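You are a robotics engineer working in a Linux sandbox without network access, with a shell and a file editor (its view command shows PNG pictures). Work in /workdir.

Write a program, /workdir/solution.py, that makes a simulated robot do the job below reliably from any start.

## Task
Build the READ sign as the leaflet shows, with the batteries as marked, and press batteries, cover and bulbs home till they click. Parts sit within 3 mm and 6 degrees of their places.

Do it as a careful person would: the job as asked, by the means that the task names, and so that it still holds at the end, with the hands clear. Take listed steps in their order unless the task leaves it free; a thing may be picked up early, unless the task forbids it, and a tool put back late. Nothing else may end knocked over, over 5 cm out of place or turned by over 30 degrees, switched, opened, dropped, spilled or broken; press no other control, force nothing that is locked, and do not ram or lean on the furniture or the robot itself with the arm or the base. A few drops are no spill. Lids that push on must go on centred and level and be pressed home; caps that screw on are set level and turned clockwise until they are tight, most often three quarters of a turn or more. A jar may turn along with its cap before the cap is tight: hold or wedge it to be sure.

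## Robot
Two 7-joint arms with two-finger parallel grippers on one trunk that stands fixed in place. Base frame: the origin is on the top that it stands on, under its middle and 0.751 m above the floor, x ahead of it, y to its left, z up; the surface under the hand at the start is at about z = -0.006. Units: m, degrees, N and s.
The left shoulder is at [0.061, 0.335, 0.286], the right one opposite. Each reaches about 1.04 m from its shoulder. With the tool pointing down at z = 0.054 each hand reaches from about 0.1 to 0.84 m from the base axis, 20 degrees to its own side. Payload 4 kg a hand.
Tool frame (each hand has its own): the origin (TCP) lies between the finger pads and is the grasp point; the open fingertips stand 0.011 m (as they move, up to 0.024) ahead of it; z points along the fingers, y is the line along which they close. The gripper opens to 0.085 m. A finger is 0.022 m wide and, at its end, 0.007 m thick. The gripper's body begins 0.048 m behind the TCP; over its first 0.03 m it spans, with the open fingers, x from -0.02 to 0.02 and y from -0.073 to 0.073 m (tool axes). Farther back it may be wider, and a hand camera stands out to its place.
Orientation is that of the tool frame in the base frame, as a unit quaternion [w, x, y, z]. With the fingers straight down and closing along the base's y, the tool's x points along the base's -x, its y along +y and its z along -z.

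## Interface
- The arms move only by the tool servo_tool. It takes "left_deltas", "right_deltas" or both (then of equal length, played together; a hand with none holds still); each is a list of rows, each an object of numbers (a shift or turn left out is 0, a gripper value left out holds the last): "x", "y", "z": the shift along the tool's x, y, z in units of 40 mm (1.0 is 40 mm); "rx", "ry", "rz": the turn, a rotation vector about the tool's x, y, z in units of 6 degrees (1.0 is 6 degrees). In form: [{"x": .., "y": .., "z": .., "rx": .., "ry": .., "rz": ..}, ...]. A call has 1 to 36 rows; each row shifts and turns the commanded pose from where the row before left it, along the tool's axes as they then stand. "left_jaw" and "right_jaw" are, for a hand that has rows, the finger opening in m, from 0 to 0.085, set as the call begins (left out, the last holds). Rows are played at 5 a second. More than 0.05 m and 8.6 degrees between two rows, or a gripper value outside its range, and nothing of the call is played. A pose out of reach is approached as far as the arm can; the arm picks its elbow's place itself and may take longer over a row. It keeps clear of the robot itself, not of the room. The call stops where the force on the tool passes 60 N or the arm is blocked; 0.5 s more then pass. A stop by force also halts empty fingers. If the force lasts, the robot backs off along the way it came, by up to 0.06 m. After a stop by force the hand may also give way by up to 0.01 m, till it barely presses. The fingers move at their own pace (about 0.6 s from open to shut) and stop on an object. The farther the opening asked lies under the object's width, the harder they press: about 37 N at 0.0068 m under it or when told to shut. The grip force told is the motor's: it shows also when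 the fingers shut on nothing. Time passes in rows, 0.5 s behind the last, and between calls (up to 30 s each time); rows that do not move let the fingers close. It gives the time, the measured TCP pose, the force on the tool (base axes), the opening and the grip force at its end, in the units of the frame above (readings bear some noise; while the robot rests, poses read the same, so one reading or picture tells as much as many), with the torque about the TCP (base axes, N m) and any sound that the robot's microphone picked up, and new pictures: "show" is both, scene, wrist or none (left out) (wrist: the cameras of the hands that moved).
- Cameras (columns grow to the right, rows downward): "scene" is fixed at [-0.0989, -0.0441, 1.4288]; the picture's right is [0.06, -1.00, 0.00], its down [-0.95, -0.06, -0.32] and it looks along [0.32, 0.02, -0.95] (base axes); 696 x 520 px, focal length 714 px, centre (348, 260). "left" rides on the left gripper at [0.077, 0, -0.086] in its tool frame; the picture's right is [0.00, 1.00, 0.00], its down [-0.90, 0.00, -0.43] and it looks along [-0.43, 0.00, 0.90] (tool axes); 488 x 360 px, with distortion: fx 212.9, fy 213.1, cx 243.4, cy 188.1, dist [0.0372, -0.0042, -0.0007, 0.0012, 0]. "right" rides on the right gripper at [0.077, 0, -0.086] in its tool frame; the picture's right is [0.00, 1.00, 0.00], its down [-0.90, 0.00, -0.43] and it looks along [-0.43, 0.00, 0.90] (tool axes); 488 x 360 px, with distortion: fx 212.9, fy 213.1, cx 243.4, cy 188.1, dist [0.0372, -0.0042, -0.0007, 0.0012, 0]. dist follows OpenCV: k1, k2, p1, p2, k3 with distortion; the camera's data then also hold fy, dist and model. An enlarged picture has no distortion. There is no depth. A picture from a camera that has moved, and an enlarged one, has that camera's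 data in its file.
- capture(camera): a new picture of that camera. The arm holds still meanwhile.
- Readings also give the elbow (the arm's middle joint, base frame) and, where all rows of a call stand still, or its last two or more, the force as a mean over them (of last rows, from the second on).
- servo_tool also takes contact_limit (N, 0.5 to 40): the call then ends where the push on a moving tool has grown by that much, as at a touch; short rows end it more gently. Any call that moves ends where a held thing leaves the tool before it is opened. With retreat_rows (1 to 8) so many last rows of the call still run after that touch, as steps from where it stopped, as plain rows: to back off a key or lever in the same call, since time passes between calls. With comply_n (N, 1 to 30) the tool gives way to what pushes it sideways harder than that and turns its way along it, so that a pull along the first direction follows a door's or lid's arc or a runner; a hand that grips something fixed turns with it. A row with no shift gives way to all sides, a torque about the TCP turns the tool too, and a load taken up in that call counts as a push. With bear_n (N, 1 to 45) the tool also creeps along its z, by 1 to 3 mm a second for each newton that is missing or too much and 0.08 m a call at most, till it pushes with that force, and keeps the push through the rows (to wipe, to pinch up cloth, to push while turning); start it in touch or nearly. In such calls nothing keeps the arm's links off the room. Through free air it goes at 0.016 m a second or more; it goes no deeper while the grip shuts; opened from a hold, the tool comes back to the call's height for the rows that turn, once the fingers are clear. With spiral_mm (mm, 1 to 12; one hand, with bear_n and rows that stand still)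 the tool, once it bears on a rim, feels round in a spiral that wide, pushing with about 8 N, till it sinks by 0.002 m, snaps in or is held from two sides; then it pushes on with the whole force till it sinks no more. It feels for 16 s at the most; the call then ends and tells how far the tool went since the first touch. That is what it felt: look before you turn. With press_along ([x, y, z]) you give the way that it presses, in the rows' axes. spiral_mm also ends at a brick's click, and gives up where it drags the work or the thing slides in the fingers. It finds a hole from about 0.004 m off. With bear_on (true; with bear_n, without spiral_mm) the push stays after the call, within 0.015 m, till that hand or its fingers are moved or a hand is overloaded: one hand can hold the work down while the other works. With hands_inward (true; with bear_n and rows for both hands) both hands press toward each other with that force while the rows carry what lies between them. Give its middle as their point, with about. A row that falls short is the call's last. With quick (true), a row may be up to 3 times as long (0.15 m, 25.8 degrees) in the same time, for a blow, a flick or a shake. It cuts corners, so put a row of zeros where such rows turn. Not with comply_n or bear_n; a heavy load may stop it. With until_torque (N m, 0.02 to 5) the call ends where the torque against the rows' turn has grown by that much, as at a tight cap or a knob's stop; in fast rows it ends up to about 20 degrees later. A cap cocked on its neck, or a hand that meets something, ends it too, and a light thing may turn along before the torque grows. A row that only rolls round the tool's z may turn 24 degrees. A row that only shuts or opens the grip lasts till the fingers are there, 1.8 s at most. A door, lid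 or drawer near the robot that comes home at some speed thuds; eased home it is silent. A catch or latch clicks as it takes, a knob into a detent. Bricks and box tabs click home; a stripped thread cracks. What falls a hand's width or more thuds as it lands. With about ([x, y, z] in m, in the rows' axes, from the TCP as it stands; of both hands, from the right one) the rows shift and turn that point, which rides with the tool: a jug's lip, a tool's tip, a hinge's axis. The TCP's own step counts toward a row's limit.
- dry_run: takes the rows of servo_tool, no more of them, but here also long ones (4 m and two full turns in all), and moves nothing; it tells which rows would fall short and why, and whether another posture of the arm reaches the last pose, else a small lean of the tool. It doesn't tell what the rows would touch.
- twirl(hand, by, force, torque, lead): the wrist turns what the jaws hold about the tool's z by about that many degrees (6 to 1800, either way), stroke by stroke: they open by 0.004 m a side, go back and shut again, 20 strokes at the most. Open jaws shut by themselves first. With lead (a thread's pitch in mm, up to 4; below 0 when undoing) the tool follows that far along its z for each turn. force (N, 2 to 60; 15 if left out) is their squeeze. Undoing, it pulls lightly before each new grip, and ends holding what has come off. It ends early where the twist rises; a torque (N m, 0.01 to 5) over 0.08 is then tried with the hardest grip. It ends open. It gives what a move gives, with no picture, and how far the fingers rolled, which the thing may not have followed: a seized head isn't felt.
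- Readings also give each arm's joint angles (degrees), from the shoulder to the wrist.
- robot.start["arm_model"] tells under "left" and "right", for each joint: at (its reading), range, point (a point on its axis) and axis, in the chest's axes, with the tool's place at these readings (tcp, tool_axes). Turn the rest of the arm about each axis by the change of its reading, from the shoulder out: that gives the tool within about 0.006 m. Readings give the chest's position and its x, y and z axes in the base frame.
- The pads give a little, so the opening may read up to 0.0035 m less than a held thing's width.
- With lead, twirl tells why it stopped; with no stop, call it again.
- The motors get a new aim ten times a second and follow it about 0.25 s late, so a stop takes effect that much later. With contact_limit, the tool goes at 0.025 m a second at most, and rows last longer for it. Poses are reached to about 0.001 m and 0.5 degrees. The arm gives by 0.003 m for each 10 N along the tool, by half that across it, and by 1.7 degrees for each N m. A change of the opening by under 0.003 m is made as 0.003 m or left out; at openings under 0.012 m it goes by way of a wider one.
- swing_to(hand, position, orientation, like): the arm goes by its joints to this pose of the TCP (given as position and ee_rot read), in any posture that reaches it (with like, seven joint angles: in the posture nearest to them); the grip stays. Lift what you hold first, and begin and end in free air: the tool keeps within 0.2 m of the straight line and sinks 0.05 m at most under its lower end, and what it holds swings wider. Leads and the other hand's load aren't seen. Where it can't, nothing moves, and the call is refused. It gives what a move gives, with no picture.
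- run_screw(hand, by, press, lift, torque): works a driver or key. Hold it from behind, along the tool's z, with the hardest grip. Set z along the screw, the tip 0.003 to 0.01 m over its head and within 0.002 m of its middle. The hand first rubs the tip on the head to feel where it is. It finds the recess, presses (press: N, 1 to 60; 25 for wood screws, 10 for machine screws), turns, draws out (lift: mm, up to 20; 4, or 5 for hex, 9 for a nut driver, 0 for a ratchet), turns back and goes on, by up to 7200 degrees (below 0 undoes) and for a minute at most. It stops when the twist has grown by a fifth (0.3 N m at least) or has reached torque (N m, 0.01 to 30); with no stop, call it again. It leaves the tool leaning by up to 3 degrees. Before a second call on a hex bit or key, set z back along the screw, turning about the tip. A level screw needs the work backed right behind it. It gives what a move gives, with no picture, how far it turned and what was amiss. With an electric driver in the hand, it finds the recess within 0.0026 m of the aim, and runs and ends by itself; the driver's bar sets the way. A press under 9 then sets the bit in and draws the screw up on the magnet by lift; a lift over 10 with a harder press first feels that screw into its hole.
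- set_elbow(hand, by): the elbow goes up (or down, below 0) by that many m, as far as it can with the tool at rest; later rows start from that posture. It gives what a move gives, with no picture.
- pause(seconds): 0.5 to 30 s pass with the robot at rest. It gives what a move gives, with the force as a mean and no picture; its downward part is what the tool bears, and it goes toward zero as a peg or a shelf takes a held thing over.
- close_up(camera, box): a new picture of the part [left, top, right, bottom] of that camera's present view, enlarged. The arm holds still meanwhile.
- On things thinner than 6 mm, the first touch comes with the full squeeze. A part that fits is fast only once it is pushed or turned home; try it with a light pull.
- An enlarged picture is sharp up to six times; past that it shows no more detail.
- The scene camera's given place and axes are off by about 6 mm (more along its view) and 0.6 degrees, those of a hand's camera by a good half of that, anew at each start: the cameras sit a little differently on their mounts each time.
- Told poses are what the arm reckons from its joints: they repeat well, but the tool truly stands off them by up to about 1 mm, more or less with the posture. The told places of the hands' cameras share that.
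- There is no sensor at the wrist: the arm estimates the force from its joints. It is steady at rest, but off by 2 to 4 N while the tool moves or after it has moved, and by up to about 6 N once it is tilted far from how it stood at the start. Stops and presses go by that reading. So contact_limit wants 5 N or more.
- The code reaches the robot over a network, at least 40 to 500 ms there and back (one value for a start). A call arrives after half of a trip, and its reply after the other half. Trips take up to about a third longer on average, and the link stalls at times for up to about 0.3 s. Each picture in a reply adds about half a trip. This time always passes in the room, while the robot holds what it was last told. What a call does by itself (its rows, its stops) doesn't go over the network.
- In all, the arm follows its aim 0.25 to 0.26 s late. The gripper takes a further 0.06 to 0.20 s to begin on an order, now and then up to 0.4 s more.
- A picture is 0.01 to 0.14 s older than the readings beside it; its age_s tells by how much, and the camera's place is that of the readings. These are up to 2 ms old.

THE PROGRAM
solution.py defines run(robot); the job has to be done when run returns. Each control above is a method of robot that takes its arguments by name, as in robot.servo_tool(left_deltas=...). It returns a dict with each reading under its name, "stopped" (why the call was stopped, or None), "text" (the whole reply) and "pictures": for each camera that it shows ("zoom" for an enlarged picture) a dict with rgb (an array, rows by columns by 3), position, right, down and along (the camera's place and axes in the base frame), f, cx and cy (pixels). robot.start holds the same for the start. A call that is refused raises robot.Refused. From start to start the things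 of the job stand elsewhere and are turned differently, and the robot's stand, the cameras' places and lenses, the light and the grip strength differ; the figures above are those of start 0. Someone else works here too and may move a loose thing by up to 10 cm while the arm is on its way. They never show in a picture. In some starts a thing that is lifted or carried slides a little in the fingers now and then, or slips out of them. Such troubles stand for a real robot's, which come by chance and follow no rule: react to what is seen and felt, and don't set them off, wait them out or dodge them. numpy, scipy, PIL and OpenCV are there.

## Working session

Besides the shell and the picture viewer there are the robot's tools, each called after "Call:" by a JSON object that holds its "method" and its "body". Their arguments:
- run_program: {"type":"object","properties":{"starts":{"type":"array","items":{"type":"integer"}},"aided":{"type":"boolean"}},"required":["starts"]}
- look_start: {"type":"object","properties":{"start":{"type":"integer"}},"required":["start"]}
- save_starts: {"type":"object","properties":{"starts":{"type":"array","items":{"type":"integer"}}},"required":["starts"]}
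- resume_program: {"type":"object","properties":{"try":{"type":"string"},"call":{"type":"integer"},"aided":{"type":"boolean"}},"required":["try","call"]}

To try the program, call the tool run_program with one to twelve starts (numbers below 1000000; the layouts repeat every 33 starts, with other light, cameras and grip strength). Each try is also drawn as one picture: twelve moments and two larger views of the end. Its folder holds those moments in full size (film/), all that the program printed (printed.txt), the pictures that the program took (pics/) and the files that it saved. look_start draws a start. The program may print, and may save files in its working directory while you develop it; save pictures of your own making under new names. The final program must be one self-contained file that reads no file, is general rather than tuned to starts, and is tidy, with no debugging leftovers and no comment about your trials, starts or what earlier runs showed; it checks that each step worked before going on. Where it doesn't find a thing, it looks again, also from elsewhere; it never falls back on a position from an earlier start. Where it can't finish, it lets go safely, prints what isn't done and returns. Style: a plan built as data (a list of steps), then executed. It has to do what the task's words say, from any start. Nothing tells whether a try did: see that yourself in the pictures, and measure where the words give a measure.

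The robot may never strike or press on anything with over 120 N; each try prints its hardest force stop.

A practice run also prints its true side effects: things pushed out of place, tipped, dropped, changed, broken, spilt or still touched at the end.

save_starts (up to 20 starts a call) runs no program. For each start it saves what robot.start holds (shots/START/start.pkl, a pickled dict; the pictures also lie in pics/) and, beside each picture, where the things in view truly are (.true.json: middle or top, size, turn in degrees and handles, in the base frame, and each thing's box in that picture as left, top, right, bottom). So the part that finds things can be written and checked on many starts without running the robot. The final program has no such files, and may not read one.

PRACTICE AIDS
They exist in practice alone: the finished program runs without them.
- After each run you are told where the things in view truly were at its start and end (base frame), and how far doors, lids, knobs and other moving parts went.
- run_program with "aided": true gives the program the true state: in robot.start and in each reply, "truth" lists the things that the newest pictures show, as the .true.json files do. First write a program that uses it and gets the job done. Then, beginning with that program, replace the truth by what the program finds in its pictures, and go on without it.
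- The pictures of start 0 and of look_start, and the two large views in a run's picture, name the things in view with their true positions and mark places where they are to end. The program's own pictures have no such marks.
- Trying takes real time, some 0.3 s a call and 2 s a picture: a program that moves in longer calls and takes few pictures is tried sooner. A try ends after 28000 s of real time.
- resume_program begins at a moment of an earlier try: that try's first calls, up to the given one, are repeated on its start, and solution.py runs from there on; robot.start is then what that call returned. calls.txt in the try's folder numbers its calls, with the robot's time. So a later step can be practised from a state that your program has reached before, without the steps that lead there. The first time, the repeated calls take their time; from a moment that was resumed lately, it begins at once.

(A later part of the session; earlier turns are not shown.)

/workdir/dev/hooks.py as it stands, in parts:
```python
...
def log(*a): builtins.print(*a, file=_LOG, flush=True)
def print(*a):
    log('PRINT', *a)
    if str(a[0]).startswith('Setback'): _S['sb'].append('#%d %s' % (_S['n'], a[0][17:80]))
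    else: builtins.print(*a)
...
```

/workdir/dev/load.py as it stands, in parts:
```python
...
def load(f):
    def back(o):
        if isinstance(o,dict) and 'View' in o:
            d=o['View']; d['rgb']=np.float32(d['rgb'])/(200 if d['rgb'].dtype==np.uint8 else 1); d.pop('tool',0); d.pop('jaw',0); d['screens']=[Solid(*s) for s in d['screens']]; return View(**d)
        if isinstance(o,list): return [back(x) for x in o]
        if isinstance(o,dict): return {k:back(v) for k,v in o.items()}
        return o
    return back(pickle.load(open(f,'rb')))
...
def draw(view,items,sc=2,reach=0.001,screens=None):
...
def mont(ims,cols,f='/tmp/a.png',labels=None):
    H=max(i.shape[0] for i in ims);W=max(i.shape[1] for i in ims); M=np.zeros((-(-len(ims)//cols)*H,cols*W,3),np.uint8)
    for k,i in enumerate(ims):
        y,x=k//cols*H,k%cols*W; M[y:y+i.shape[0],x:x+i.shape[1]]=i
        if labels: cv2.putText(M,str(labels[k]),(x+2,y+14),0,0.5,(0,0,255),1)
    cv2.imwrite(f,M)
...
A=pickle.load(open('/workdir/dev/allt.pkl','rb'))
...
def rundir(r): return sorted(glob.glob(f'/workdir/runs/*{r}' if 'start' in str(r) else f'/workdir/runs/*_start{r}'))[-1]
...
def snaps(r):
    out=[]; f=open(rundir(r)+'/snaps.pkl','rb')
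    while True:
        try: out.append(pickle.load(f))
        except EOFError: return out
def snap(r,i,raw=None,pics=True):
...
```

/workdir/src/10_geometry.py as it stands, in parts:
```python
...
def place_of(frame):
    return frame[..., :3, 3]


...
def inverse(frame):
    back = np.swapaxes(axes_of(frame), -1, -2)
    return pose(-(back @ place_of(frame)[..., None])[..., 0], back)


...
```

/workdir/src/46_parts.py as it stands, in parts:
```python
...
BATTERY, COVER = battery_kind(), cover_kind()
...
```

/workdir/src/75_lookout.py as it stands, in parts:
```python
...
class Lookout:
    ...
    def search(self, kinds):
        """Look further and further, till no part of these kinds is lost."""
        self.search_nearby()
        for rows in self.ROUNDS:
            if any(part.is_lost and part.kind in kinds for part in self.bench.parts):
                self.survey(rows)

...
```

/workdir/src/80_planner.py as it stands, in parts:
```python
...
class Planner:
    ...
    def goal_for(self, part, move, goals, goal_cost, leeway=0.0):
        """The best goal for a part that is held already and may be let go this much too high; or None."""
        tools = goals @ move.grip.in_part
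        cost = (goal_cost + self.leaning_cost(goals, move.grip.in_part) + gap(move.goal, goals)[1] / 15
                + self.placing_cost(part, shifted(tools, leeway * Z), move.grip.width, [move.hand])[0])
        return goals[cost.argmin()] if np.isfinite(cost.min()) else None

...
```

```bash
cd /workdir && cat src/20_arm.py; dev/lg 12 | grep "swing l" | tail -8; dev/lg 25 | grep -B30 -m1 "no clear way" | grep "swing\|servo" | tail -22 | cut -c1-120
```

```text
# ---------------------------------------------------------------- the robot's build

HANDS = ("left", "right")
OTHER = {"left": "right", "right": "left"}
WIDEST_JAW = 0.085
CAMERA_MAST = [Solid.rod([0, 0, 0.1], [-0.24, 0, 1.0], 0.025),
               Solid.box([-0.12, -0.03, 0.06], [0.085, 0.03, 0.125]),
               Solid.box([-0.065, -0.065, -0.05], [0.065, 0.065, 0.08], 0.03)]
BEHIND_MAST = Solid.box([-1, -0.02, -0.3], [0, 0.02, 1]).within(pose([0, 0, 0.1], turn(Y, -15)))


def fingertip(jaw):
    """How far the fingertips stand ahead of the TCP at this opening."""
    return np.sqrt(0.0571 ** 2 - (jaw / 2 - 0.0052) ** 2) - 0.0324


def finger_balls(jaw):
    """The two pads and their backs, in the tool frame."""
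    inner, tip = jaw / 2, fingertip(jaw)
    one = np.vstack([
        balls_in([-0.0113, inner, tip - 0.003], [0.0113, inner + 0.0075, tip + 0.0003], 0.0019),
        balls_in([-0.011, inner, tip - 0.037], [0.011, inner + 0.0075, tip - 0.002], 0.00375),
        balls_in([-0.0075, inner + 0.005, tip - 0.04], [0.0075, inner + 0.0142, tip - 0.004], 0.0046)])
    return np.vstack([one, one * [1, -1, 1, 1]])


def gripper_balls(jaw):
    """Knuckles, palm, cameras and wrist, in the tool frame."""
    inner, tip = jaw / 2, fingertip(jaw)
    link = np.linspace([0.006, inner + 0.025, tip - 0.05, 0.009],
                       [0.006, min(0.061, 0.052 + inner / 2), -0.062 - 0.55 * inner, 0.01], 5)
    one = np.vstack([
        balls_in([-0.02, inner, tip - 0.051], [0.02, inner + 0.016, tip - 0.036], 0.008),
        balls_in([-0.02, 0.6 * inner, tip - 0.07], [0.02, 0.6 * inner + 0.02, tip - 0.05], 0.01),
        link, link * [-1, 1, 1, 1]])
    return np.vstack([
        one, one * [1, -1, 1, 1],
        balls_in([-0.021, -0.044, -0.11], [0.021, 0.044, -0.048], 0.021),
        balls_in([-0.058, -0.02, -0.121], [-0.03, 0.02, -0.079], 0.012),
        balls_in([0.03, -0.048, -0.172], [0.083, 0.048, -0.138], 0.017),
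        balls_in([-0.042, -0.042, -0.3], [0.042, 0.042, -0.085], 0.042),
        [[0.081, 0, -0.099, 0.021], [0.052, 0, -0.115, 0.012]]])


def hand_balls(jaw):
    return np.vstack([finger_balls(jaw), gripper_balls(jaw)])


def finger_solids(jaw):
    """What of a hand can hide things from a camera, in the tool frame."""
    inner, tip = jaw / 2, fingertip(jaw)
    one = [Solid.box([-0.011, inner, tip - 0.038], [0.011, inner + 0.0075, tip]),
           Solid.box([-0.0075, inner, tip - 0.04], [0.0075, inner + 0.014, tip - 0.004]),
           Solid.box([-0.02, inner, tip - 0.1], [0.02, inner + 0.034, tip - 0.037], 0.006),
           Solid.rod([0, inner + 0.025, tip - 0.052], [0, 0.057, -0.062 - 0.55 * inner], 0.014)]
    return one + [solid.within(pose(axes=turn(Z, 180))) for solid in one]


class Arm:
    """Kinematics of one arm, in the base frame."""

    def __init__(self, model, chest):
        self.known = np.array(model["at"])
        self.limits = np.array(model["range"]).T
        self.points = apply(chest, np.array(model["point"]))
        self.axes = unit(np.array(model["axis"]) @ axes_of(chest).T)
        self.tool = chest @ pose(model["tcp"], rotation(rotation_vector(np.array(model["tool_axes"]).T)))
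        points, axes, tool = self.forward(np.zeros(7))
        self.shoulder = np.r_[points[0, :2], points[1, 2]]
        self.lengths = np.diff([points[1, 2], points[3, 2], points[5, 2], tool[2, 3]])
        self.signs = np.sign(axes.sum(-1))
        self.upright_axes = axes_of(tool)

    def forward(self, joints):
        """Each joint's place and axis, and the tool's pose."""
        chain, points, axes = pose(np.zeros(joints.shape[:-1] + (3,))), [], []
        for i, (point, axis) in enumerate(zip(self.points, self.axes)):
            points.append(at(chain, point))
            axes.append(axes_of(chain) @ axis)
            swing = turn(axis, joints[..., i] - self.known[i])
            chain = chain @ pose(point - swing @ point, swing)
        return np.stack(points, -2), np.stack(axes, -2), chain @ self.tool

    def follow(self, joints, target, steps=4):
        """The joint angles near the given ones that reach the target, and whether they do."""
        for step in range(steps + 1):
            points, axes, tool = self.forward(joints)
            twist = np.cross(axes_of(tool), axes_of(target), axis=-2).sum(-1) / 2
            miss = np.concatenate([place_of(target) - place_of(tool), 0.3 * twist], -1)
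            if step < steps:
                slope = np.concatenate([np.cross(axes, place_of(tool)[..., None, :] - points), 0.3 * axes], -1)
                damped = np.swapaxes(slope, -1, -2) @ slope + 1e-4 * np.eye(6)
                joints = joints + np.degrees(slope @ np.linalg.solve(damped, miss[..., None]))[..., 0]
        return joints, norm(miss) < 0.001

    def postures(self, targets, swivels):
        """Joint angles (target, swivel, 7) with the elbow swung so far from its highest place."""
        upper, fore, hand = self.lengths
        targets = targets[:, None]
        reach = place_of(targets) - hand * targets[..., :3, 2] - self.shoulder
        span, out = np.clip(norm(reach), 0.15, upper + fore - 0.002), unit(reach)
        hinge = (turn(out, swivels) @ unit(np.cross(Z, out))[..., None])[..., 0]
        lift = np.degrees(np.arccos((upper ** 2 + span ** 2 - fore ** 2) / (2 * upper * span)))
        bend = np.degrees(np.arccos((span ** 2 - upper ** 2 - fore ** 2) / (2 * upper * fore)))
        along = (turn(hinge, -lift) @ out[..., None])[..., 0]
        shoulder = np.stack([np.cross(hinge, along), hinge, along], -1)
        wrist = np.swapaxes(shoulder @ turn(Y, bend), -1, -2) @ axes_of(targets) @ self.upright_axes.T
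        joints = np.stack([*self.ball_joint(shoulder), bend + 0 * swivels, *self.ball_joint(wrist)], -1)
        twisted = np.abs(joints[..., 2]) > 90
        joints[twisted, :3] = (joints[twisted, :3] * [1, -1, 1] + [0, 180, 0]) % 360 - 180
        return self.follow(joints * self.signs, targets, 2)

    @staticmethod
    def ball_joint(axes):
        return heading(axes[..., 2]), angle_between(axes[..., 2], Z), heading(axes[..., 2, :] * [-1, 1, 1])

    def slack(self, joints):
        """How far each joint is from its nearer limit."""
        return np.minimum(joints - self.limits[0], self.limits[1] - joints)

    def link_balls(self, points):
        """The elbow and the forearm."""
        shares = np.linspace(0, 1, 7)[:, None]
        centres = points[..., 3:4, :] * (1 - shares) + points[..., 5:6, :] * shares
        return np.concatenate([centres, np.full(centres.shape[:-1] + (1,), 0.056)], -1)

    def foot(self):
        x, y, z = self.shoulder
        return [Solid.rod([x, y, 0], [x, y, 0.15], 0.049), Solid.rod([x, y, 0.22], [x, y, z], 0.068),
                Solid.box([x - 0.056, y - 0.056, -0.02], [x + 0.056, y + 0.056, 0.003])]

    def solids(self, joints):
        """The arm and its hand without the fingers."""
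        points, _, tool = self.forward(joints)
        return [Solid.rod(points[1], points[3], 0.062), Solid.rod(points[3], points[5], 0.056),
                Solid.rod(points[5], at(tool, -0.12 * Z), 0.045),
                Solid.box([-0.06, -0.05, -0.175], [0.1, 0.05, -0.075], 0.02).within(tool),
                Solid.box([-0.02, -0.043, -0.1], [0.02, 0.043, -0.048], 0.015).within(tool)]


 #117 swing l t296 [159.3 -87.3 125.2] [ 95 63 -21 81 56 104 128] w85.3 
 #143 swing l t373 [214.2 236.9 212.7] [ 84 31 28 116 12 83 85] w85.3 
 #144 swing l t377 [270.1 560.4 300.4] [ 38 6 95 107 -6 72 89] w85.3 
 #181 swing l t472 [324.5 197.3 163.4] [-12 15 -14 127 -30 46 125] w85.3 
 #182 swing l t475 [343. 76.7 118.5] [-30 46 -52 131 -45 15 152] w85.3 
 #185 swing l t488 [214.6 251.6 164.9] [-53 32 -43 130 -12 58 109] w85.3 
 #186 swing l t492 [103. 108.7 172.9] [ 35 17 -52 124 14 59 124] w85.3 
 #187 swing l t496 [ 181.2 -100.6 202.6] [ 84 40 -28 95 57 87 100] w85.3 
 #632 servo r t1415 [ 231.9 -263.5 110.1] F[-0.1, 0.8, 1.3] w30.0 
 #633 servo r t1417 [ 232.1 -263.3 95.5] F[1.8, 0.1, 0.6] w30.0 
 #634 servo r t1419 [ 232. -263.2 95.5] F[2.0, 0.0, 1.1] w18.0 {'right_jaw': 0.0} 
 #635 servo r t1420 [ 232.2 -263.1 110.6] F[1.0, 0.8, -0.5] w18.0 
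 #636 servo r t1422 [ 233.6 -246.1 157.6] F[1.2, -0.3, 0.1] w18.0 
 #637 swing r t1424 [ 258.6 -137.5 151.5] [ 54 21 -1 117 12 59 23] w18.0 
 #638 servo r t1426 [ 258.4 -138. 131.7] F[-0.8, 0.3, 1.7] w18.0 
 #639 swing l t1438 [ 86. 223.9 327.7] [ 48 7 -35 111 2 104 -37] w22.8 
 #640 swing l t1440 [118.7 56.1 281.6] [ 78 35 -35 92 28 111 -63] w22.8 
 #641 swing l t1443 [ 141.1 -111.8 115.7] [ 85 59 -41 93 69 98 -89] w22.8 
 #644 swing l t1458 [ 143.4 -170.5 117.9] [ 89 63 -38 92 83 101 100] w22.8 
 #649 servo r t1461 [ 258.4 -138.1 133.1] F[-0.4, 0.2, 1.6] w18.0 
 #650 servo r t1462 [ 257.5 -138.6 130.1] F[0.5, 0.2, 0.2] w18.0 
 #651 servo r t1463 [ 257.9 -137.7 127.6] F[0.4, 0.2, 0.2] w18.0 
 #652 servo r t1464 [ 258.1 -138.1 126.4] F[1.1, 0.4, 0.5] w18.0 
 #653 servo r t1467 [ 258.1 -137.7 111.4] F[0.3, 0.7, 5.5] w18.0 
 #654 servo r t1469 [ 258.4 -137.6 111.4] F[0.6, -0.4, 8.3] w18.0 {'bear_n': 8} 
 #655 servo r t1471 [ 258.4 -137.7 111.4] F[0.6, 0.0, 2.1] w23.3 {'right_jaw': 0.023} 
 #656 servo r t1473 [ 258.3 -138.1 159.5] F[1.5, 0.0, 0.7] w23.3 
```

```bash
cd /workdir && dev/lg 7 | grep -B12 -m1 "PRINT" | grep -v "^ #" | cut -c1-200;  dev/lg 7 | grep -B25 -A8 "STOP" | grep -v "swing" | cut -c1-220 | head -50; echo =====; dev/lg 8 | grep -v "^ #" | sed -n '/make_way/,$p' | grep "move\|inspect\|measure" | head -24 | cut -c1-200; cat src/45_kit.py
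```

```text
fill seat14
 inspect <purple bulb [301.1 385.4 12.4] z[75 31]>
 track_sign S173 . -> False 0s
 measure S174 <purple bulb [301. 385.1 12.8] z[73 32]> . -> True 1s
 review S175 . -> None 0s
 move S176 <purple bulb [301. 385.1 12.8] z[73 32]> . . -> None 1s
 make_way <purple bulb [301. 385.1 12.8] z[73 32]> seat14
 move S177 <purple bulb [301. 385.1 12.8] z[73 32]> . . -> None 3s
PRINT Setback with the purple bulb: no grip suits it
 #881 servo l t1977 [ 176.5 -131.2 56.2] F[-3.4, 6.7, 32.6] w22.9 {'bear_n': 33} 
 let_go <purple bulb None> <left lean 29/45 w24+12 tip[ 2.1 -0.2 -3.5] c6.9>
 #882 servo l t1979 [ 176.3 -131.1 56.7] F[0.5, -0.7, 1.4] w29.2 {'left_jaw': 0.029} 
 #883 servo l t1981 [ 152.2 -135.6 64.8] F[-0.9, -0.2, 1.0] w29.2 
 #884 servo l t1982 [ 147.9 -136.4 74.2] F[-0.5, -0.4, -0.6] w29.2 
fill seat13
 inspect <purple bulb [ 191.5 -127.9 42.8] z[ 1 174]>
 track_sign S169 . -> True 0s sign [ 0. -0.1 0. ] 0.08
 measure S170 <purple bulb [ 191.9 -128.4 42.5] z[ 25 128]> . -> True 1s
 review S171 . -> None 0s
 press <purple bulb [ 191.9 -128.4 42.5] z[ 25 128]> seat13
 press S172 <purple bulb [ 191.8 -127.8 42.3] z[0 0]> -> . 0s
 #897 servo l t2016 [269.9 559.5 299.9] F[-1.0, -1.4, -0.5] w0.0 {'left_jaw': 0.0} 
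 #900 servo l t2030 [ 191.9 -128.2 79.1] F[-1.1, -0.9, 5.4] w0.0 
 #901 servo l t2032 [ 192.2 -130.8 78.7] F[-3.3, 0.7, 19.3] w0.0 {'bear_n': 20} 
 #902 servo l t2033 [ 192.9 -131.4 78.2] F[-3.2, 4.4, 32.4] w0.0 {'bear_n': 33} 
 #903 servo l t2035 [ 193.5 -131.2 77.9] F[-3.0, 7.3, 43.3] w0.0 {'bear_n': 45} 
 #904 servo l t2038 [ 193.4 -131.3 78.3] F[-3.2, -1.4, 3.0] w0.0 STOP stopped in row 10 (left hand): the force on the tool passed its limit at 61 N (the readings are from after the stop)
 #905 servo l t2040 [ 191.9 -128.2 118.5] F[-0.3, -1.4, 0.7] w0.0 {'stops so far': '1, the hardest at 61 N'}
fill seat14
 inspect <purple bulb [301.1 385.4 12.4] z[75 31]>
 track_sign S173 . -> False 0s
=====
 move S7 <battery [ 444.5 -115.5 10. ] z[89 82]> . . -> <left lean 9/4 w50+12 tip[ 3.4 -0.6 0. ] c13.0> 1s
 move S8 <battery [ 112.4 -150.9 2.7] z[ 89 179]> . . -> <left lean 0/0 w14+12 tip[ 3.5 0. -0. ] c6.5> 1s
 inspect <battery [484.8 212.5 3.4] z[ 87 -82]>
 measure S11 <battery [484.8 212.3 3.4] z[ 89 -81]> . -> True 1s
 move S13 <battery [484.8 212.3 3.4] z[ 89 -81]> . . -> None 1s
 move S14 <battery [484.8 212.3 3.4] z[ 89 -81]> . . -> None 2s
 inspect <pink bulb [383.9 235.6 13.4] z[79 15]>
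 measure S16 <pink bulb [383.6 235.4 15.9] z[74 12]> . -> True 1s
 move S18 <pink bulb [383.6 235.4 15.9] z[74 12]> . . -> <left lean 0/0 w24+12 tip[ 7.2 0. -1.9] c2.0> 1s
 inspect <battery [484.8 212.3 3.4] z[ 89 -81]>
 measure S21 <battery [485.1 212.5 2.9] z[ 89 -81]> . -> True 1s
 move S23 <battery [485.1 212.5 2.9] z[ 89 -81]> . . -> None 1s
 move S24 <battery [485.1 212.5 2.9] z[ 89 -81]> . . -> None 1s
 inspect <pink bulb [399.9 227.3 15.6] z[ 75 119]>
 measure S26 <pink bulb [399.8 227.9 15.6] z[ 74 120]> . -> True 1s
 move S28 <pink bulb [399.8 227.9 15.6] z[ 74 120]> . . -> <left lean 0/0 w24+12 tip[ 7.2 0. -2. ] c1.9> 1s
 inspect <battery [485.1 212.5 2.9] z[ 89 -81]>
 measure S31 <battery [485.1 212.4 2.9] z[ 90 -81]> . -> True 1s
 move S33 <battery [485.1 212.4 2.9] z[ 90 -81]> . . -> None 1s
 move S34 <battery [485.1 212.4 2.9] z[ 90 -81]> . . -> None 1s
 inspect <pink bulb [400.3 226.8 15.8] z[ 74 119]>
 measure S36 <pink bulb [400.2 226.5 16. ] z[ 74 119]> . -> True 1s
 move S38 <pink bulb [400.2 226.5 16. ] z[ 74 119]> . . -> <left lean 0/0 w24+12 tip[ 7.2 0. -2.1] c1.9> 1s
 inspect <battery [ 112.4 -152. 3.2] z[ 89 179]>
# ---------------------------------------------------------------- the kit and its workbench
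# All in the sign's frame: origin on the mat under the middle of the sign's base,
# x toward its back, y toward the first letter.

DECK = 0.028  # height of the base's top
TABLE = -0.007
MAT_LOW, MAT_HIGH = np.array([-0.095, -0.43]), np.array([0.205, 0.43])
SOCKETS = [np.array([-0.052, y, DECK]) for y in np.linspace(0.14, -0.14, 8)]
SLOTS = [np.array([0, y, DECK]) for y in np.linspace(0.12, -0.12, 4)]
CRADLES = [np.array([0.05, y, DECK]) for y in (0.032, -0.032)]
LABELS = [np.array([0.024, y, DECK + 0.0004]) for y in (0.033, -0.031)]
SLOT_HALF, LABEL_HALF = np.array([0.0094, 0.0324, 0]), np.array([0.0073, 0.0248, 0])
DECK_MARKS = ([Piece(circle(0.0091) + socket, "dark") for socket in SOCKETS]
              + [Piece.box(slot - SLOT_HALF, slot + SLOT_HALF, "dark") for slot in SLOTS]
              + [Piece.box(label - LABEL_HALF, label + LABEL_HALF, "dark") for label in LABELS])
DECK_CORNERS = combinations([-0.075, 0.075], [-0.17, 0.17], [DECK + 0.002]).T

SIGN_COLOURS = ([Piece(circle(0.009) + socket, "yellow") for socket in SOCKETS]
                + [Piece.box(label - LABEL_HALF, label + LABEL_HALF, "green") for label in LABELS])
BASE = Solid.box([-0.075, -0.17, -0.01], [0.075, 0.17, DECK])
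CRADLE_WALLS = [Solid.box([0.0398, low, 0.02], [0.0602, high, 0.039])
                for low, high in ((-0.0605, -0.047), (-0.017, 0.017), (0.047, 0.0605))]
SWITCH = Solid.box([0.043, -0.137, 0.02], [0.065, -0.101, 0.039])
SIGN_SOLIDS = [BASE, *CRADLE_WALLS, SWITCH]

FLOORS = [Solid.box([-0.6, -1, -0.1], [0.8, 1, TABLE]), Solid.box([*MAT_LOW, -0.05], [*MAT_HIGH, 0])]
BULB_RACK = Solid.box([-0.0555, 0.2155, -0.01], [0.065, 0.41, 0.012])
BATTERY_RESTS = [Solid.box([0.128, y - 0.003, -0.01], [0.15, y + 0.003, 0.011]) for y in (0.027, 0.063, 0.112, 0.148)]
LETTER_STANDS = [Solid.box([x - 0.013, y - 0.036, -0.01], [x + 0.013, y + 0.036, 0.008])
                 for x in (-0.02, 0.085) for y in (-0.245, -0.345)]
SHELF = [Solid.box([0.231, -0.468, 0.103], [0.6, 0.468, 0.215]),
         Solid.box([0.231, -0.468, -0.01], [0.6, -0.442, 0.2]), Solid.box([0.231, 0.442, -0.01], [0.6, 0.468, 0.2]),
         Solid.box([0, -0.35, 0], [0.2, 0.35, 0.32]).within(pose([0.24, 0, 0.21], turn(Y, 25)))]
CLOTH = Solid.box([-0.095, 0.462, -0.08], [0.165, 0.75, 0.09], 0.04)
FURNITURE = [*FLOORS, BULB_RACK, *BATTERY_RESTS, *LETTER_STANDS, *SHELF, CLOTH]
WORK_AREA = Solid.box([-0.36, -0.75, -0.01], [0.36, 0.7, 0.11])
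```

```bash
cd /workdir && dev/lg 7 | grep -B32 "#881" | cut -c1-200; cat > /tmp/t1.py <<'E'
exec(open('/workdir/dev/load.py').read())
ims=[]
for r,S in ((7,174),(7,175),(8,11),(8,12)):
    name,b,a=snap(r,S)
    views=a[-1]
    if name=='measure': print(place_of(inverse(b.frame)@a[0].pose)*1e3, place_of(inverse(b.frame)@b.sign)*1e3)
    ims+=[draw(v,[(a[0].kind.pieces,a[0].pose)] if name=='measure' else [],1) for v in views]
mont(ims,3)
E
python3 /tmp/t1.py
```

```text
 #850 swing r t1916 [ 270.1 -560.6 300.3] [ 38 6 94 107 -6 72 88] w29.2 
 #851 servo l t1917 [342.5 222.8 142.8] F[0.0, -1.9, 1.6] w36.3 {'left_jaw': 0.036} 
 #852 swing l t1924 [385.2 188.4 87.4] [ 58 41 26 105 5 57 -134] w36.3 
 confirm left <purple bulb [381.6 223. 12.5] z[ 74 -83]>
 review S165 . -> None 0s
 #855 servo l t1927 [382.2 213.1 44.9] F[-0.6, 0.6, 2.4] w36.3 
 #856 servo l t1929 [382.9 213.4 29.9] F[-1.0, 0.0, 1.1] w36.3 
 #857 servo l t1930 [382.9 213.4 29.9] F[-0.7, 0.2, 1.5] w23.1 {'left_jaw': 0.0} 
 #858 servo l t1931 [382.6 213.5 44.7] F[-0.7, 1.1, -1.1] w23.1 
 #859 servo l t1934 [385.3 188.6 88. ] F[-3.3, 0.5, -1.0] w23.1 
 insert <purple bulb None> <left lean 29/44 w24+12 tip[ 3.5 -0. -3.6] c6.9> seat13
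 line_up <purple bulb None> <left lean 29/44 w24+12 tip[ 3.5 -0. -3.6] c6.9> seat13
 goal_for S166 <purple bulb None> <left lean 29/44 w24+12 tip[ 3.5 -0. -3.6] c6.9> . . 0.0028 -> . 0s
 #860 swing l t1938 [278.6 109.4 164.7] [ 74 33 12 104 16 74 -97] w23.1 
 #861 swing l t1943 [175.3 -50.8 168.5] [ 87 42 -15 90 38 87 -12] w23.1 
 #862 swing l t1946 [ 178.4 -130.2 95.5] [ 86 51 -23 92 59 78 29] w23.1 
 #863 servo l t1948 [ 178.6 -130.2 77.1] F[2.6, -0.3, 1.9] w23.1 
 #864 swing r t1953 [ 221.7 -125. 181.3] [ 39 25 0 108 -10 75 -4] w29.2 
 #867 swing r t1956 [ 302.6 -202.1 184.4] [ 34 23 0 107 6 73 10] w29.2 
 #868 swing r t1961 [ 191.5 -255.4 101.8] [-39 51 0 134 -31 59 92] w29.2 
 fit_held S167 purple bulb <fit [58 59 54]/[89 80 66]> in tool [-1.1 0.1 0.8] [ 0.3 0.7 -0.3] sign [-0.7 -0. ] 0.07 1s
 goal_for S168 <purple bulb None> <left lean 29/45 w24+12 tip[ 2.1 -0.2 -3.5] c6.9> . . 0.0028 -> . 0s
 #873 servo l t1964 [ 176.8 -130.7 77. ] F[-0.1, -1.0, 1.2] w23.1 
 #874 servo l t1965 [ 176.5 -130.6 73.9] F[0.5, -1.1, 2.5] w23.1 
 #875 servo l t1966 [ 177.3 -131.6 72.3] F[-1.6, -1.5, 1.3] w22.9 
 #876 servo l t1967 [ 176.6 -130.7 69. ] F[0.7, -0.4, 0.6] w22.9 
 lower <left lean 29/45 w24+12 tip[ 2.1 -0.2 -3.5] c6.9>
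 #877 servo l t1970 [ 176.8 -130.9 57. ] F[-0.2, -0.5, 2.8] w22.9 TOUCH
 #878 servo l t1971 [ 176.9 -130.9 57. ] F[0.2, -0.4, 2.6] w22.9 
 lower -> 0.0010 0s
 #879 servo l t1973 [ 176.9 -131. 56.7] F[-1.0, 2.2, 14.0] w22.9 {'bear_n': 14} 
 #880 servo l t1975 [ 176.8 -131.2 56.5] F[-2.2, 4.4, 23.8] w22.9 {'bear_n': 24} 
 #881 servo l t1977 [ 176.5 -131.2 56.2] F[-3.4, 6.7, 32.6] w22.9 {'bear_n': 33} 
[ 24.64 419.37  12.11] [-0.04  0.33  0.  ]
[215.19 205.73   0.59] [-0.77  0.28  0.  ]
```

View /tmp/a.png

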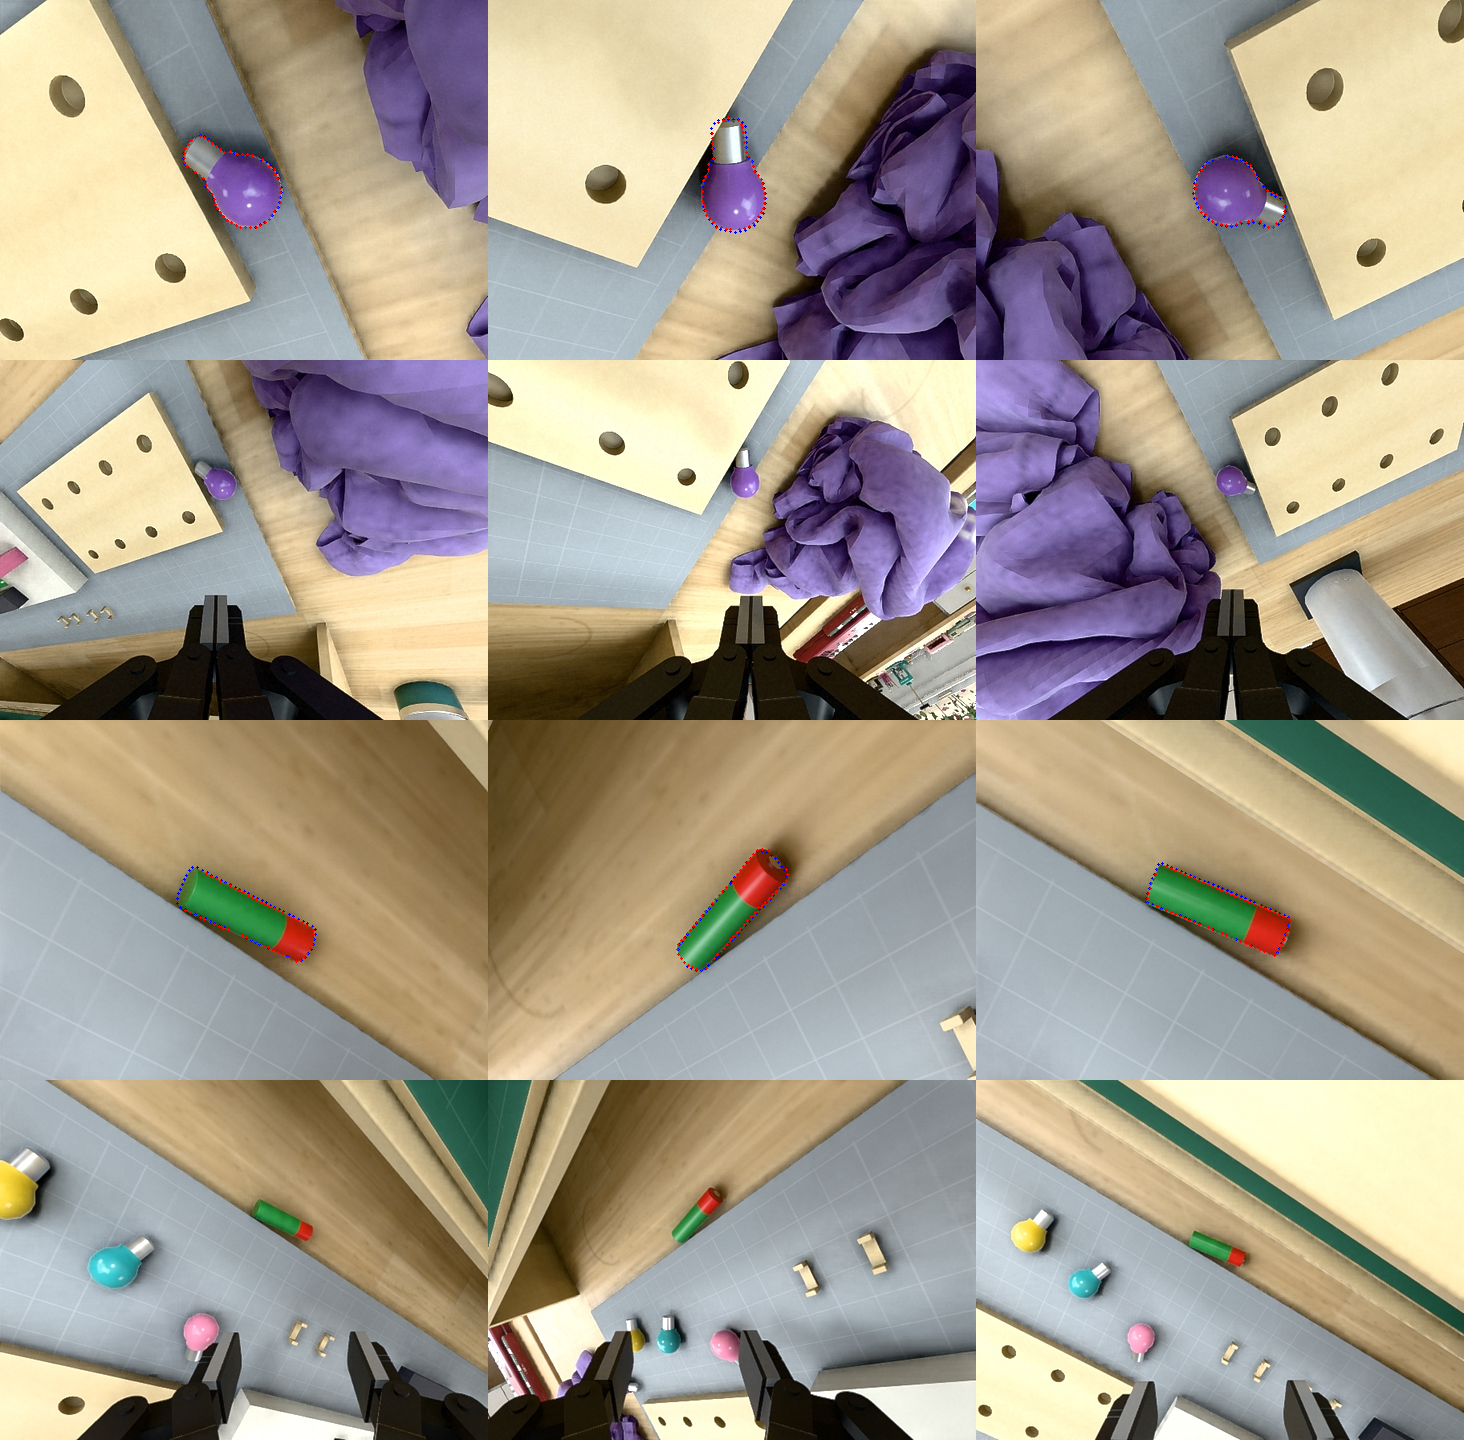

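```bash
cd /workdir && ls dev; dev/lg 7 | grep "#904" | cut -c150-400; for s in 28 3 7 8 12 25; do echo -n "$s: "; dev/lg $s | grep "heard" | sed -e 's/.*F\[[^,]*,[^,]*, \([-0-9.]*\)\] w\([0-9]*\).*heard.: \(.*\)/w\2:\1\3/' | tr -d "'}" | tr '\n' ' '; echo; dev/lg $s | grep "lower ->" | awk '{printf "%.1f ", $3*1000}'; echo; done
```

```text
allt.pkl
c28.py
cal0.py
cal007.pkl
dbg.py
ed.py
exp_lib.py
frames.pkl
hooks.py
lg
lib0.py
load.py
mk.sh
mont.py
pm.py
s28.py
x1.py
x2.py
x3.py
the readings are from after the stop)
28: w13:12.2snap w14:12.7snap w28:21.8snap w23:34.3snap w23:14.5snap w22:14.7snap w23:32.9snap w22:23.2snap w22:34.0snap w22:31.2snap w23:21.9snap 
10.3 3.9 4.3 1.7 -0.5 0.3 -0.4 -0.0 0.7 1.0 1.2 0.9 1.3 0.8 0.0 0.9 1.0 0.9 
3: w13:14.9snap w13:13.9snap w28:25.4snap 
0.9 10.4 4.1 0.2 4.5 1.3 -0.5 -0.2 0.3 0.3 -0.3 0.2 -0.0 0.0 -0.4 0.0 0.4 0.4 -0.2 0.0 0.1 -0.2 0.2 
7: w14:15.4snap w14:12.5snap w28:12.1snap w22:32.5snap w22:23.9snap w23:33.6snap w22:24.0snap w23:31.7snap w22:25.7snap 
-0.2 3.6 0.5 4.8 0.9 10.1 -0.1 -0.2 -0.3 -0.3 0.3 1.2 -0.2 1.0 1.0 1.0 0.9 0.6 1.0 1.0 
8: w14:13.3snap 
0.5 0.7 0.9 0.8 4.9 1.2 1.2 0.5 0.5 1.1 1.0 0.9 0.9 0.5 0.7 
12: w13:12.9snap w13:14.7snap 
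10.5 4.7 0.2 4.3 
25: w13:13.3snap w13:13.1snap w0:33.8snap 
0.7 4.8 0.7 10.5 4.1 11.4 11.0 -0.4 -0.4 -0.5 -0.4 -0.2 -0.9 
```

```bash
cd /workdir && sed -i 's/s\/; the commanded pose.\*\/\//s\/; the commanded pose[^{]*\/ \//; s/the force on the tool changed.\*\/TOUCH/the force on the tool changed[^{]*\/TOUCH /' dev/lg && cat dev/lg | tail -1; grep "#904" runs/016_start7/log.txt; dev/lg 25 | sed -n '/fill seat2/,/fill seat3/p' | grep -v "swing\|review\|track_sign\|goal_for" | cut -c1-170
```

```text
sed -e 's/STOP stopped in row [0-9]* ([a-z]* hand): the force on the tool changed[^{]*/TOUCH /' -e 's/; the commanded pose[^{]*/ /' -e "s/{'contact_limit': [0-9]*}//" -e 's/  */ /g' $f
      #904 servo l t2038 [ 193.4 -131.3   78.3] F[-3.2, -1.4, 3.0] w0.0  STOP stopped in row 10 (left hand): the force on the tool passed its limit at 61 N (the readings are from after the stop); the commanded pose is now the measured one {'heard': 'snap', 'stops so far': '1, the hardest at 61 N', 'stopped in row 10 (left hand)': 'the force on the tool passed its limit at 61 N (the readings are from after the stop); the commanded pose is now the measured one'}
fill seat2
 inspect <cover [468.4 2.5 10.8] z[ 169 -179]>
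 measure S36 <cover [469.1 3.6 11.7] z[0 0]> . -> True 3s
 move S38 <cover [469.1 3.6 11.7] z[0 0]> . . -> <left lean 50/50 w29+30 tip[-0. 38.9 -0.5] c26.7> 1s
 pick <cover [469.1 3.6 11.7] z[0 0]> <left lean 50/50 w29+30 tip[-0. 38.9 -0.5] c26.7>
 #241 servo l t545 [405.1 2.5 198.7] F[-0.7, -0.9, 0.3] w58.3 {'left_jaw': 0.0586} 
 confirm left <cover [469.1 3.6 11.7] z[0 0]>
 #246 servo l t557 [461.5 60.1 41.9] F[-1.0, -0.7, 0.4] w58.3 
 #247 servo l t559 [461.2 60.1 27.3] F[-0.6, -2.1, 1.9] w58.3 
 #248 servo l t561 [461.6 60.4 27.5] F[-0.9, -0.1, 1.4] w28.8 {'left_jaw': 0.0} 
 #249 servo l t562 [461.5 59.9 41.9] F[1.0, -0.4, -0.8] w28.8 
 #250 servo l t565 [444. 93.5 73.8] F[0.6, -1.3, 0.6] w28.8 
 insert <cover None> <left lean 50/50 w29+30 tip[-0. 38.9 -0.5] c26.7> seat2
 line_up <cover None> <left lean 50/50 w29+30 tip[-0. 38.9 -0.5] c26.7> seat2
 #251 servo l t566 [443.1 95.5 77.9] F[-0.8, -0.6, -1.6] w28.8 
 #253 servo l t570 [314.5 21.2 74.7] F[-0.4, -1.2, 0.0] w28.8 
 fit_held S41 cover <fit [51 71 49]/[ 72 118 101]> in tool [ 1.5 -0.4 5.2] [ 0. -0.4 -1.1] sign [1.1 0.8] 0.03 1s
 #262 servo l t584 [317.1 26.4 76.9] F[0.1, -1.2, -0.8] w28.8 
 fit_held S43 cover <fit [53 63 71]/[ 73 119 102]> in tool [ 0.6 0.6 -0.7] [-1.2 -0.4 -1.1] sign [0.1 0.2] 0.00 1s
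 #271 servo l t600 [316.9 26.6 75.6] F[-0.3, -1.1, -0.2] w28.8 
 #272 servo l t601 [316.7 28. 71.6] F[1.4, 0.1, 0.5] w28.8 
 #273 servo l t602 [316. 27.2 70.1] F[-0.1, -1.7, 0.2] w28.8 
 #274 servo l t603 [317.4 26.6 67.3] F[0.8, -0.7, 1.0] w28.8 
 lower <left lean 50/50 w29+30 tip[ 0.7 43.7 0.2] c26.7>
 #275 servo l t605 [317.3 26.9 66.4] F[0.0, -0.2, 1.4] w28.8 TOUCH {'stopped in row 3 (left hand)': "the force on the tool changed by as much as was asked 
 #276 servo l t606 [317.2 26.8 66.4] F[-0.3, -0.3, 1.4] w28.8 
 lower -> 0.0114 0s
 line_up <cover None> <left lean 50/50 w29+30 tip[ 0.7 43.7 0.2] c26.7> seat2
 #277 servo l t607 [316.2 27.8 74.9] F[0.0, 0.1, 1.1] w28.8 
 fit_held S46 cover <fit [51 54 70]/[ 73 119 103]> in tool [-0. -0.2 0.3] [-0.2 0.2 -0.2] sign [-0.1 0. ] -0.01 1s
 #286 servo l t623 [316.4 27.6 75.9] F[-0.4, -0.5, 0.2] w28.8 
 #287 servo l t624 [316.2 26.9 72.3] F[-1.3, -0.4, 1.1] w28.8 
 #288 servo l t625 [316.5 27. 69.7] F[-0.1, -0.2, 0.6] w28.8 
 #289 servo l t626 [317. 27.1 68.1] F[-0.3, -0.1, 0.2] w28.8 
 lower <left lean 50/50 w29+30 tip[ 0.7 43.7 0.5] c26.7>
 #290 servo l t628 [316.4 27.2 66.3] F[0.0, -1.5, 0.6] w28.8 TOUCH {'stopped in row 4 (left hand)': "the force on the tool changed by as much as was asked 
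 #291 servo l t629 [316.4 27.2 66.4] F[0.0, -1.5, 0.1] w28.8 
 lower -> 0.0110 0s
 #292 servo l t647 [317. 29.1 55.8] F[6.3, -3.0, 6.1] w28.8 {'bear_n': 6, 'spiral_mm': 2} {'the left tool went since the first touch': [0.0008, 0.0019, -0.0015]}
 #293 servo l t649 [317.1 29.3 55.7] F[5.9, -1.4, 13.4] w28.8 {'bear_n': 14} 
 #294 servo l t651 [317. 29.4 55.7] F[6.1, 0.5, 24.4] w28.8 {'bear_n': 24} 
 #295 servo l t652 [317. 29. 54.7] F[6.9, 0.1, 32.1] w28.8 {'bear_n': 33} 
 let_go <cover None> <left lean 50/50 w29+30 tip[ 0.7 43.7 0.5] c26.7>
 #296 servo l t655 [317.2 29.1 55.1] F[0.7, 0.4, 0.6] w33.6 {'left_jaw': 0.034} 
 #297 servo l t657 [312.4 29.7 81.8] F[-1.4, 0.0, -0.2] w33.6 
 #298 servo l t658 [312.3 29.1 92.6] F[1.0, 0.7, 0.1] w33.6 
fill seat2
 inspect <cover [313.8 -33.8 41.8] z[ 2 74]>
 measure S49 <cover [313.1 -34. 41.1] z[ 0 179]> . -> True 4s
 press <cover [313.1 -34. 41.1] z[ 0 179]> seat2
 press S51 <cover [312.7 -34.2 39.7] z[0 0]> -> . 0s
 #310 servo r t691 [307.8 -65.5 175.2] F[-0.8, 0.0, 1.7] w0.0 {'right_jaw': 0.0} 
 #312 servo r t700 [312.6 -34.1 73.4] F[-0.5, -1.1, 4.1] w0.0 
 #313 servo r t702 [312.6 -33.8 72.9] F[-3.3, -4.4, 19.9] w0.0 {'bear_n': 20} 
 #314 servo r t704 [312.2 -34.2 71.8] F[-6.0, -7.7, 33.8] w0.0 {'bear_n': 33} {'heard': 'snap'}
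 #315 servo r t706 [313.3 -34.6 100.7] F[0.2, 0.0, -0.4] w0.0 
fill seat3
```

```bash
cd /workdir && sed -i "s/-e 's\/  \*\/ \/g'/-e \"s\/[{, ]*'stop\\\\(ped in\\\\|s so far\\\\).*\/\/\" -e 's\/  *\/ \/g'/" dev/lg && tail -1 dev/lg; sed -n 193,195p runs/016_start12/calls.txt | cut -c1-400; cat > /tmp/t2.py <<'E'
exec(open('/workdir/dev/load.py').read())
R=[];E=[]
for r in (28,3,7,8,12,25):
    L=open(rundir(r)+'/log.txt').read().split('\n'); SN=snaps(r)
    for i,l in enumerate(L):
        m=re.search(r'goal_for S(\d+)',l)
        if m and i+5<len(L) and 'lower <' in L[i+5] and all('servo' in x for x in L[i+1:i+5]):
            name,pl,a=snap(r,0,SN[int(m[1])],False)
            g=pl.goal_for(*a); t=place_of(g@a[1].grip.in_part)*1e3
            P=np.array([np.array(re.search(r'\[([^\]]*)\]',x)[1].split(),float) for x in L[i+1:i+5]+[L[i+6]]])
            e=(P-t)[:,:2]; aim=np.vstack([[0,0],-np.cumsum(e[:3],0)]); aim=np.vstack([aim,aim[-1]])
            res=[x for x in L[i+6:i+9] if 'lower ->' in x][0].split()[2]
            R.append(e-aim);E.append(e)
            if a[0].kind in (BATTERY,COVER): print(r,a[0].kind.name,a[1].hand,'e',e.ravel().round(1),'raw',(e-aim).ravel().round(1),res)
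R=np.array(R);E=np.array(E)
print(len(R),'rms e',np.sqrt((E**2).mean((0,2))),'rms raw',np.sqrt((R**2).mean((0,2))))
print(np.corrcoef(R.transpose(1,0,2).reshape(5,-1)))
E
python3 /tmp/t2.py
```

```text
sed -e 's/STOP stopped in row [0-9]* ([a-z]* hand): the force on the tool changed[^{]*/TOUCH /' -e 's/; the commanded pose[^{]*/ /' -e "s/{'contact_limit': [0-9]*}//" -e "s/[{, ]*'stop\(ped in\|s so far\).*//" -e 's/  */ /g' $f
193 501.4 s servo_tool
194 502.6 s servo_tool
195 503.9 s servo_toolTraceback (most recent call last):
  File "/tmp/t2.py", line 16, in <module>
    print(len(R),'rms e',np.sqrt((E**2).mean((0,2))),'rms raw',np.sqrt((R**2).mean((0,2))))
                                 ~~~~~~~~~~~^^^^^^^
    rcount = _count_reduce_items(arr, axis, keepdims=keepdims, where=where)
    items *= arr.shape[mu.normalize_axis_index(ax, arr.ndim)]
                       ~~~~~~~~~~~~~~~~~~~~~~~^^^^^^^^^^^^^^
numpy.exceptions.AxisError: axis 2 is out of bounds for array of dimension 1
```

```bash
cd /workdir && sed -i "s/'lower <' in/'lower  <' in/; s/'lower ->' in/'lower  ->' in/" /tmp/t2.py && python3 /tmp/t2.py
```

```text
28 battery right e [ 0.6  0.2 -0.5 -0.4 -0.3 -0.3  0.5  0.2  0.5  0.5] raw [ 0.6  0.2  0.  -0.2 -0.3 -0.5  0.2 -0.3  0.2  0. ] 0.0103
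28 battery right e [-0.2 -0.  -0.2 -0.2  0.1  0.3  0.2  0.2 -0.1 -0.3] raw [-0.2 -0.  -0.3 -0.3 -0.2 -0.   0.   0.1 -0.3 -0.4] 0.0039
28 battery right e [-0.  -0.5 -0.2  0.6 -0.1 -0.4  0.4 -0.1  0.2 -0.2] raw [-0.  -0.5 -0.3  0.1 -0.4 -0.4 -0.1 -0.5 -0.3 -0.6] 0.0043
28 cover right e [-0.2 -0.1  0.1 -0.2  0.   0.2  0.  -0.   0.3  0.1] raw [-0.2 -0.1 -0.1 -0.3 -0.1 -0.1 -0.1 -0.1  0.2 -0. ] 0.0017
3 battery right e [ 0.1 -0.4 -0.   0.  -0.1  0.2  0.2  0.3  0.5  0.6] raw [ 0.1 -0.4  0.  -0.3 -0.1 -0.1  0.1  0.2  0.4  0.5] 0.0104
3 battery right e [-0.3 -0.5  0.3  0.3 -0.5 -0.2  1.3 -0.6  0.4 -0.1] raw [-0.3 -0.5 -0.1 -0.1 -0.6 -0.3  0.7 -0.9 -0.2 -0.4] 0.0041
3 battery right e [ 0.3 -0.5 -0.1  1.  -0.3 -0.9 -0.1  0.1  0.2  0.1] raw [ 0.3 -0.5  0.2  0.5 -0.1 -0.4 -0.2 -0.2  0.1 -0.2] 0.0045
3 cover right e [ 0.   0.3  0.2 -0.  -0.6 -0.2  0.7 -0.  -0.1  0.7] raw [ 0.   0.3  0.3  0.2 -0.3 -0.   0.5 -0.1 -0.3  0.6] 0.0013
7 battery right e [-0.2  0.5  0.2  0.2 -0.4 -0.2  0.1 -0.   0.2 -0.3] raw [-0.2  0.5 -0.1  0.7 -0.5  0.5 -0.5  0.5 -0.4  0.2] 0.0036
7 battery left e [ 0.1 -0.1 -0.6  0.4  0.5 -0.5 -0.7  0.4  0.2  0.4] raw [ 0.1 -0.1 -0.5  0.2 -0.1 -0.3 -0.8  0.1  0.1  0.1] 0.0048
7 cover right e [ 0.   0.1 -0.1  0.3  0.1  0.5 -0.2 -0.1 -0.4 -0.3] raw [ 0.   0.1 -0.1  0.4  0.   0.8 -0.2  0.7 -0.4  0.5] 0.0009
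8 battery left e [ 0.3 -0.  -0.1 -0.4  0.   0.5 -0.2 -0.  -0.1 -0. ] raw [ 0.3 -0.   0.2 -0.5  0.2 -0.   0.  -0.   0.1 -0. ] 0.0049
12 battery right e [ 0.1  0.3 -0.   0.1 -0.1 -1.4  0.9  1.  -0.   0.3] raw [ 0.1  0.3  0.   0.5 -0.1 -0.9  0.7  0.1 -0.2 -0.6] 0.0105
12 battery right e [ 0.5  0.4 -0.3 -0.1 -0.3  0.2 -0.  -0.   0.3  0.3] raw [ 0.5  0.4  0.2  0.2 -0.2  0.4 -0.2  0.3  0.1  0.6] 0.0047
12 battery right e [-0.2 -0.5  0.1  0.7  0.4  0.  -0.2 -0.2  0.2 -0.3] raw [-0.2 -0.5 -0.2  0.3  0.2  0.3 -0.   0.1  0.4  0. ] 0.0043
25 battery right e [-0.1  0.3  0.3 -0.  -0.2  0.1 -0.1  0.1 -0.3 -0.5] raw [-0.1  0.3  0.2  0.2 -0.   0.3 -0.1  0.3 -0.3 -0.3] 0.0048
25 battery right e [ 0.2 -0.3 -0.  -0.   0.3  0.6 -0.8  0.1 -0.5 -0.6] raw [ 0.2 -0.3  0.2 -0.3  0.4  0.2 -0.4  0.3 -0.1 -0.4] 0.0105
25 battery right e [-0.7  0.4  0.1 -0.8 -0.1  0.9 -0.2 -0.5 -0.3 -0.1] raw [-0.7  0.4 -0.5 -0.4 -0.6  0.5 -0.7 -0.1 -0.8  0.3] 0.0041
25 cover left e [ 0.3 -0.5  0.1  0.9 -0.6  0.1  0.8 -0.5  0.7 -0.2] raw [ 0.3 -0.5  0.3  0.4 -0.3  0.4  0.4 -0.1  0.3  0.2] 0.0114
25 cover left e [-0.1  0.5 -0.3 -0.2 -0.  -0.1  0.5  0.  -0.1  0.1] raw [-0.1  0.5 -0.4  0.3 -0.5  0.2  0.   0.2 -0.6  0.3] 0.0110
67 rms e [0.31 0.39 0.39 0.42 0.32] rms raw [0.31 0.31 0.35 0.36 0.32]
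[[1.   0.22 0.2  0.14 0.16]
 [0.22 1.   0.32 0.26 0.22]
 [0.2  0.32 1.   0.3  0.56]
 [0.14 0.26 0.3  1.   0.26]
 [0.16 0.22 0.56 0.26 1.  ]]
```

```bash
cd /workdir && ls runs | tr '\n' ' '; ls -t /tmp/*.py /tmp/*.pkl | head -30 | tr '\n' ' '; cat > /tmp/t1.py <<'E'
exec(open('/workdir/dev/load.py').read())
F=pickle.load(open('/workdir/dev/frames.pkl','rb')); print(type(F),len(F),list(F)[:3] if isinstance(F,dict) else F[0])
print([ (k,sum(any(w in t['name'] for w in ('bulb','battery',' letter')) for t in A[k])) for k in range(33)])
print([t for t in A[8] if any(w in t['name'] for w in ('pink bulb','battery','sign'))])
E
python3 /tmp/t1.py; df -h /workdir | tail -1; du -sh runs
```

```text
003_start2 004_start0 005_start0 006_start0 007_start11 007_start2 007_start28 008_start28 009_start28 010_start28 011_start28 012_start28 013_start0 013_start10 013_start12 013_start25 013_start6 013_start8 014_start10 014_start12 014_start6 014_start8 015_start28 015_start3 015_start7 016_start12 016_start25 016_start28 016_start3 016_start7 016_start8 /tmp/t2.py /tmp/t1.py /tmp/t10.py /tmp/t9.py /tmp/t8.py /tmp/t7.py /tmp/t6.py /tmp/t5.py /tmp/t4.py /tmp/t3.py /tmp/found.pkl /tmp/v2.py /tmp/v.py /tmp/col2.py /tmp/col.py /tmp/c28.py /tmp/c.py /tmp/k.py /tmp/s.py /tmp/g.py /tmp/x.pkl /tmp/allt.pkl /tmp/t.py /tmp/m.py <class 'dict'> 33 [0, 1, 2]
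[(0, 15), (1, 14), (2, 15), (3, 15), (4, 15), (5, 15), (6, 15), (7, 15), (8, 14), (9, 15), (10, 15), (11, 15), (12, 15), (13, 15), (14, 15), (15, 15), (16, 15), (17, 14), (18, 15), (19, 15), (20, 14), (21, 15), (22, 15), (23, 15), (24, 15), (25, 15), (26, 15), (27, 15), (28, 15), (29, 15), (30, 15), (31, 15), (32, 15)]
[{'name': 'rechargeable battery', 'centre': [0.486, 0.212, 0.002], 'size': [0.05, 0.014, 0.014], 'yaw': -82.0, 'tilt': 0, 'foot_top_z': [-0.005, 0.009], 'box': [424, 154, 457, 164]}, {'name': 'rechargeable battery', 'centre': [0.445, -0.116, 0.01], 'size': [0.05, 0.014, 0.014], 'yaw': 83.0, 'tilt': 11, 'foot_top_z': [0.001, 0.018], 'box': [255, 134, 283, 146]}, {'name': 'battery cover', 'centre': [0.408, -0.078, 0.013], 'size': [0.129, 0.029, 0.02], 'yaw': -90.0, 'tilt': 0, 'foot_top_z': [0.003, 0.023], 'box': [255, 109, 333, 129]}, {'name': 'pink bulb', 'centre': [0.377, 0.233, 0.013], 'size': [0.024, 0.024, 0.038], 'yaw': 146.0, 'tilt': 75, 'foot_top_z': [-0.006, 0.032], 'box': [475, 84, 500, 109]}]
/dev/vda        252G  3.3G   78G   4% /
1.8G	runs
```

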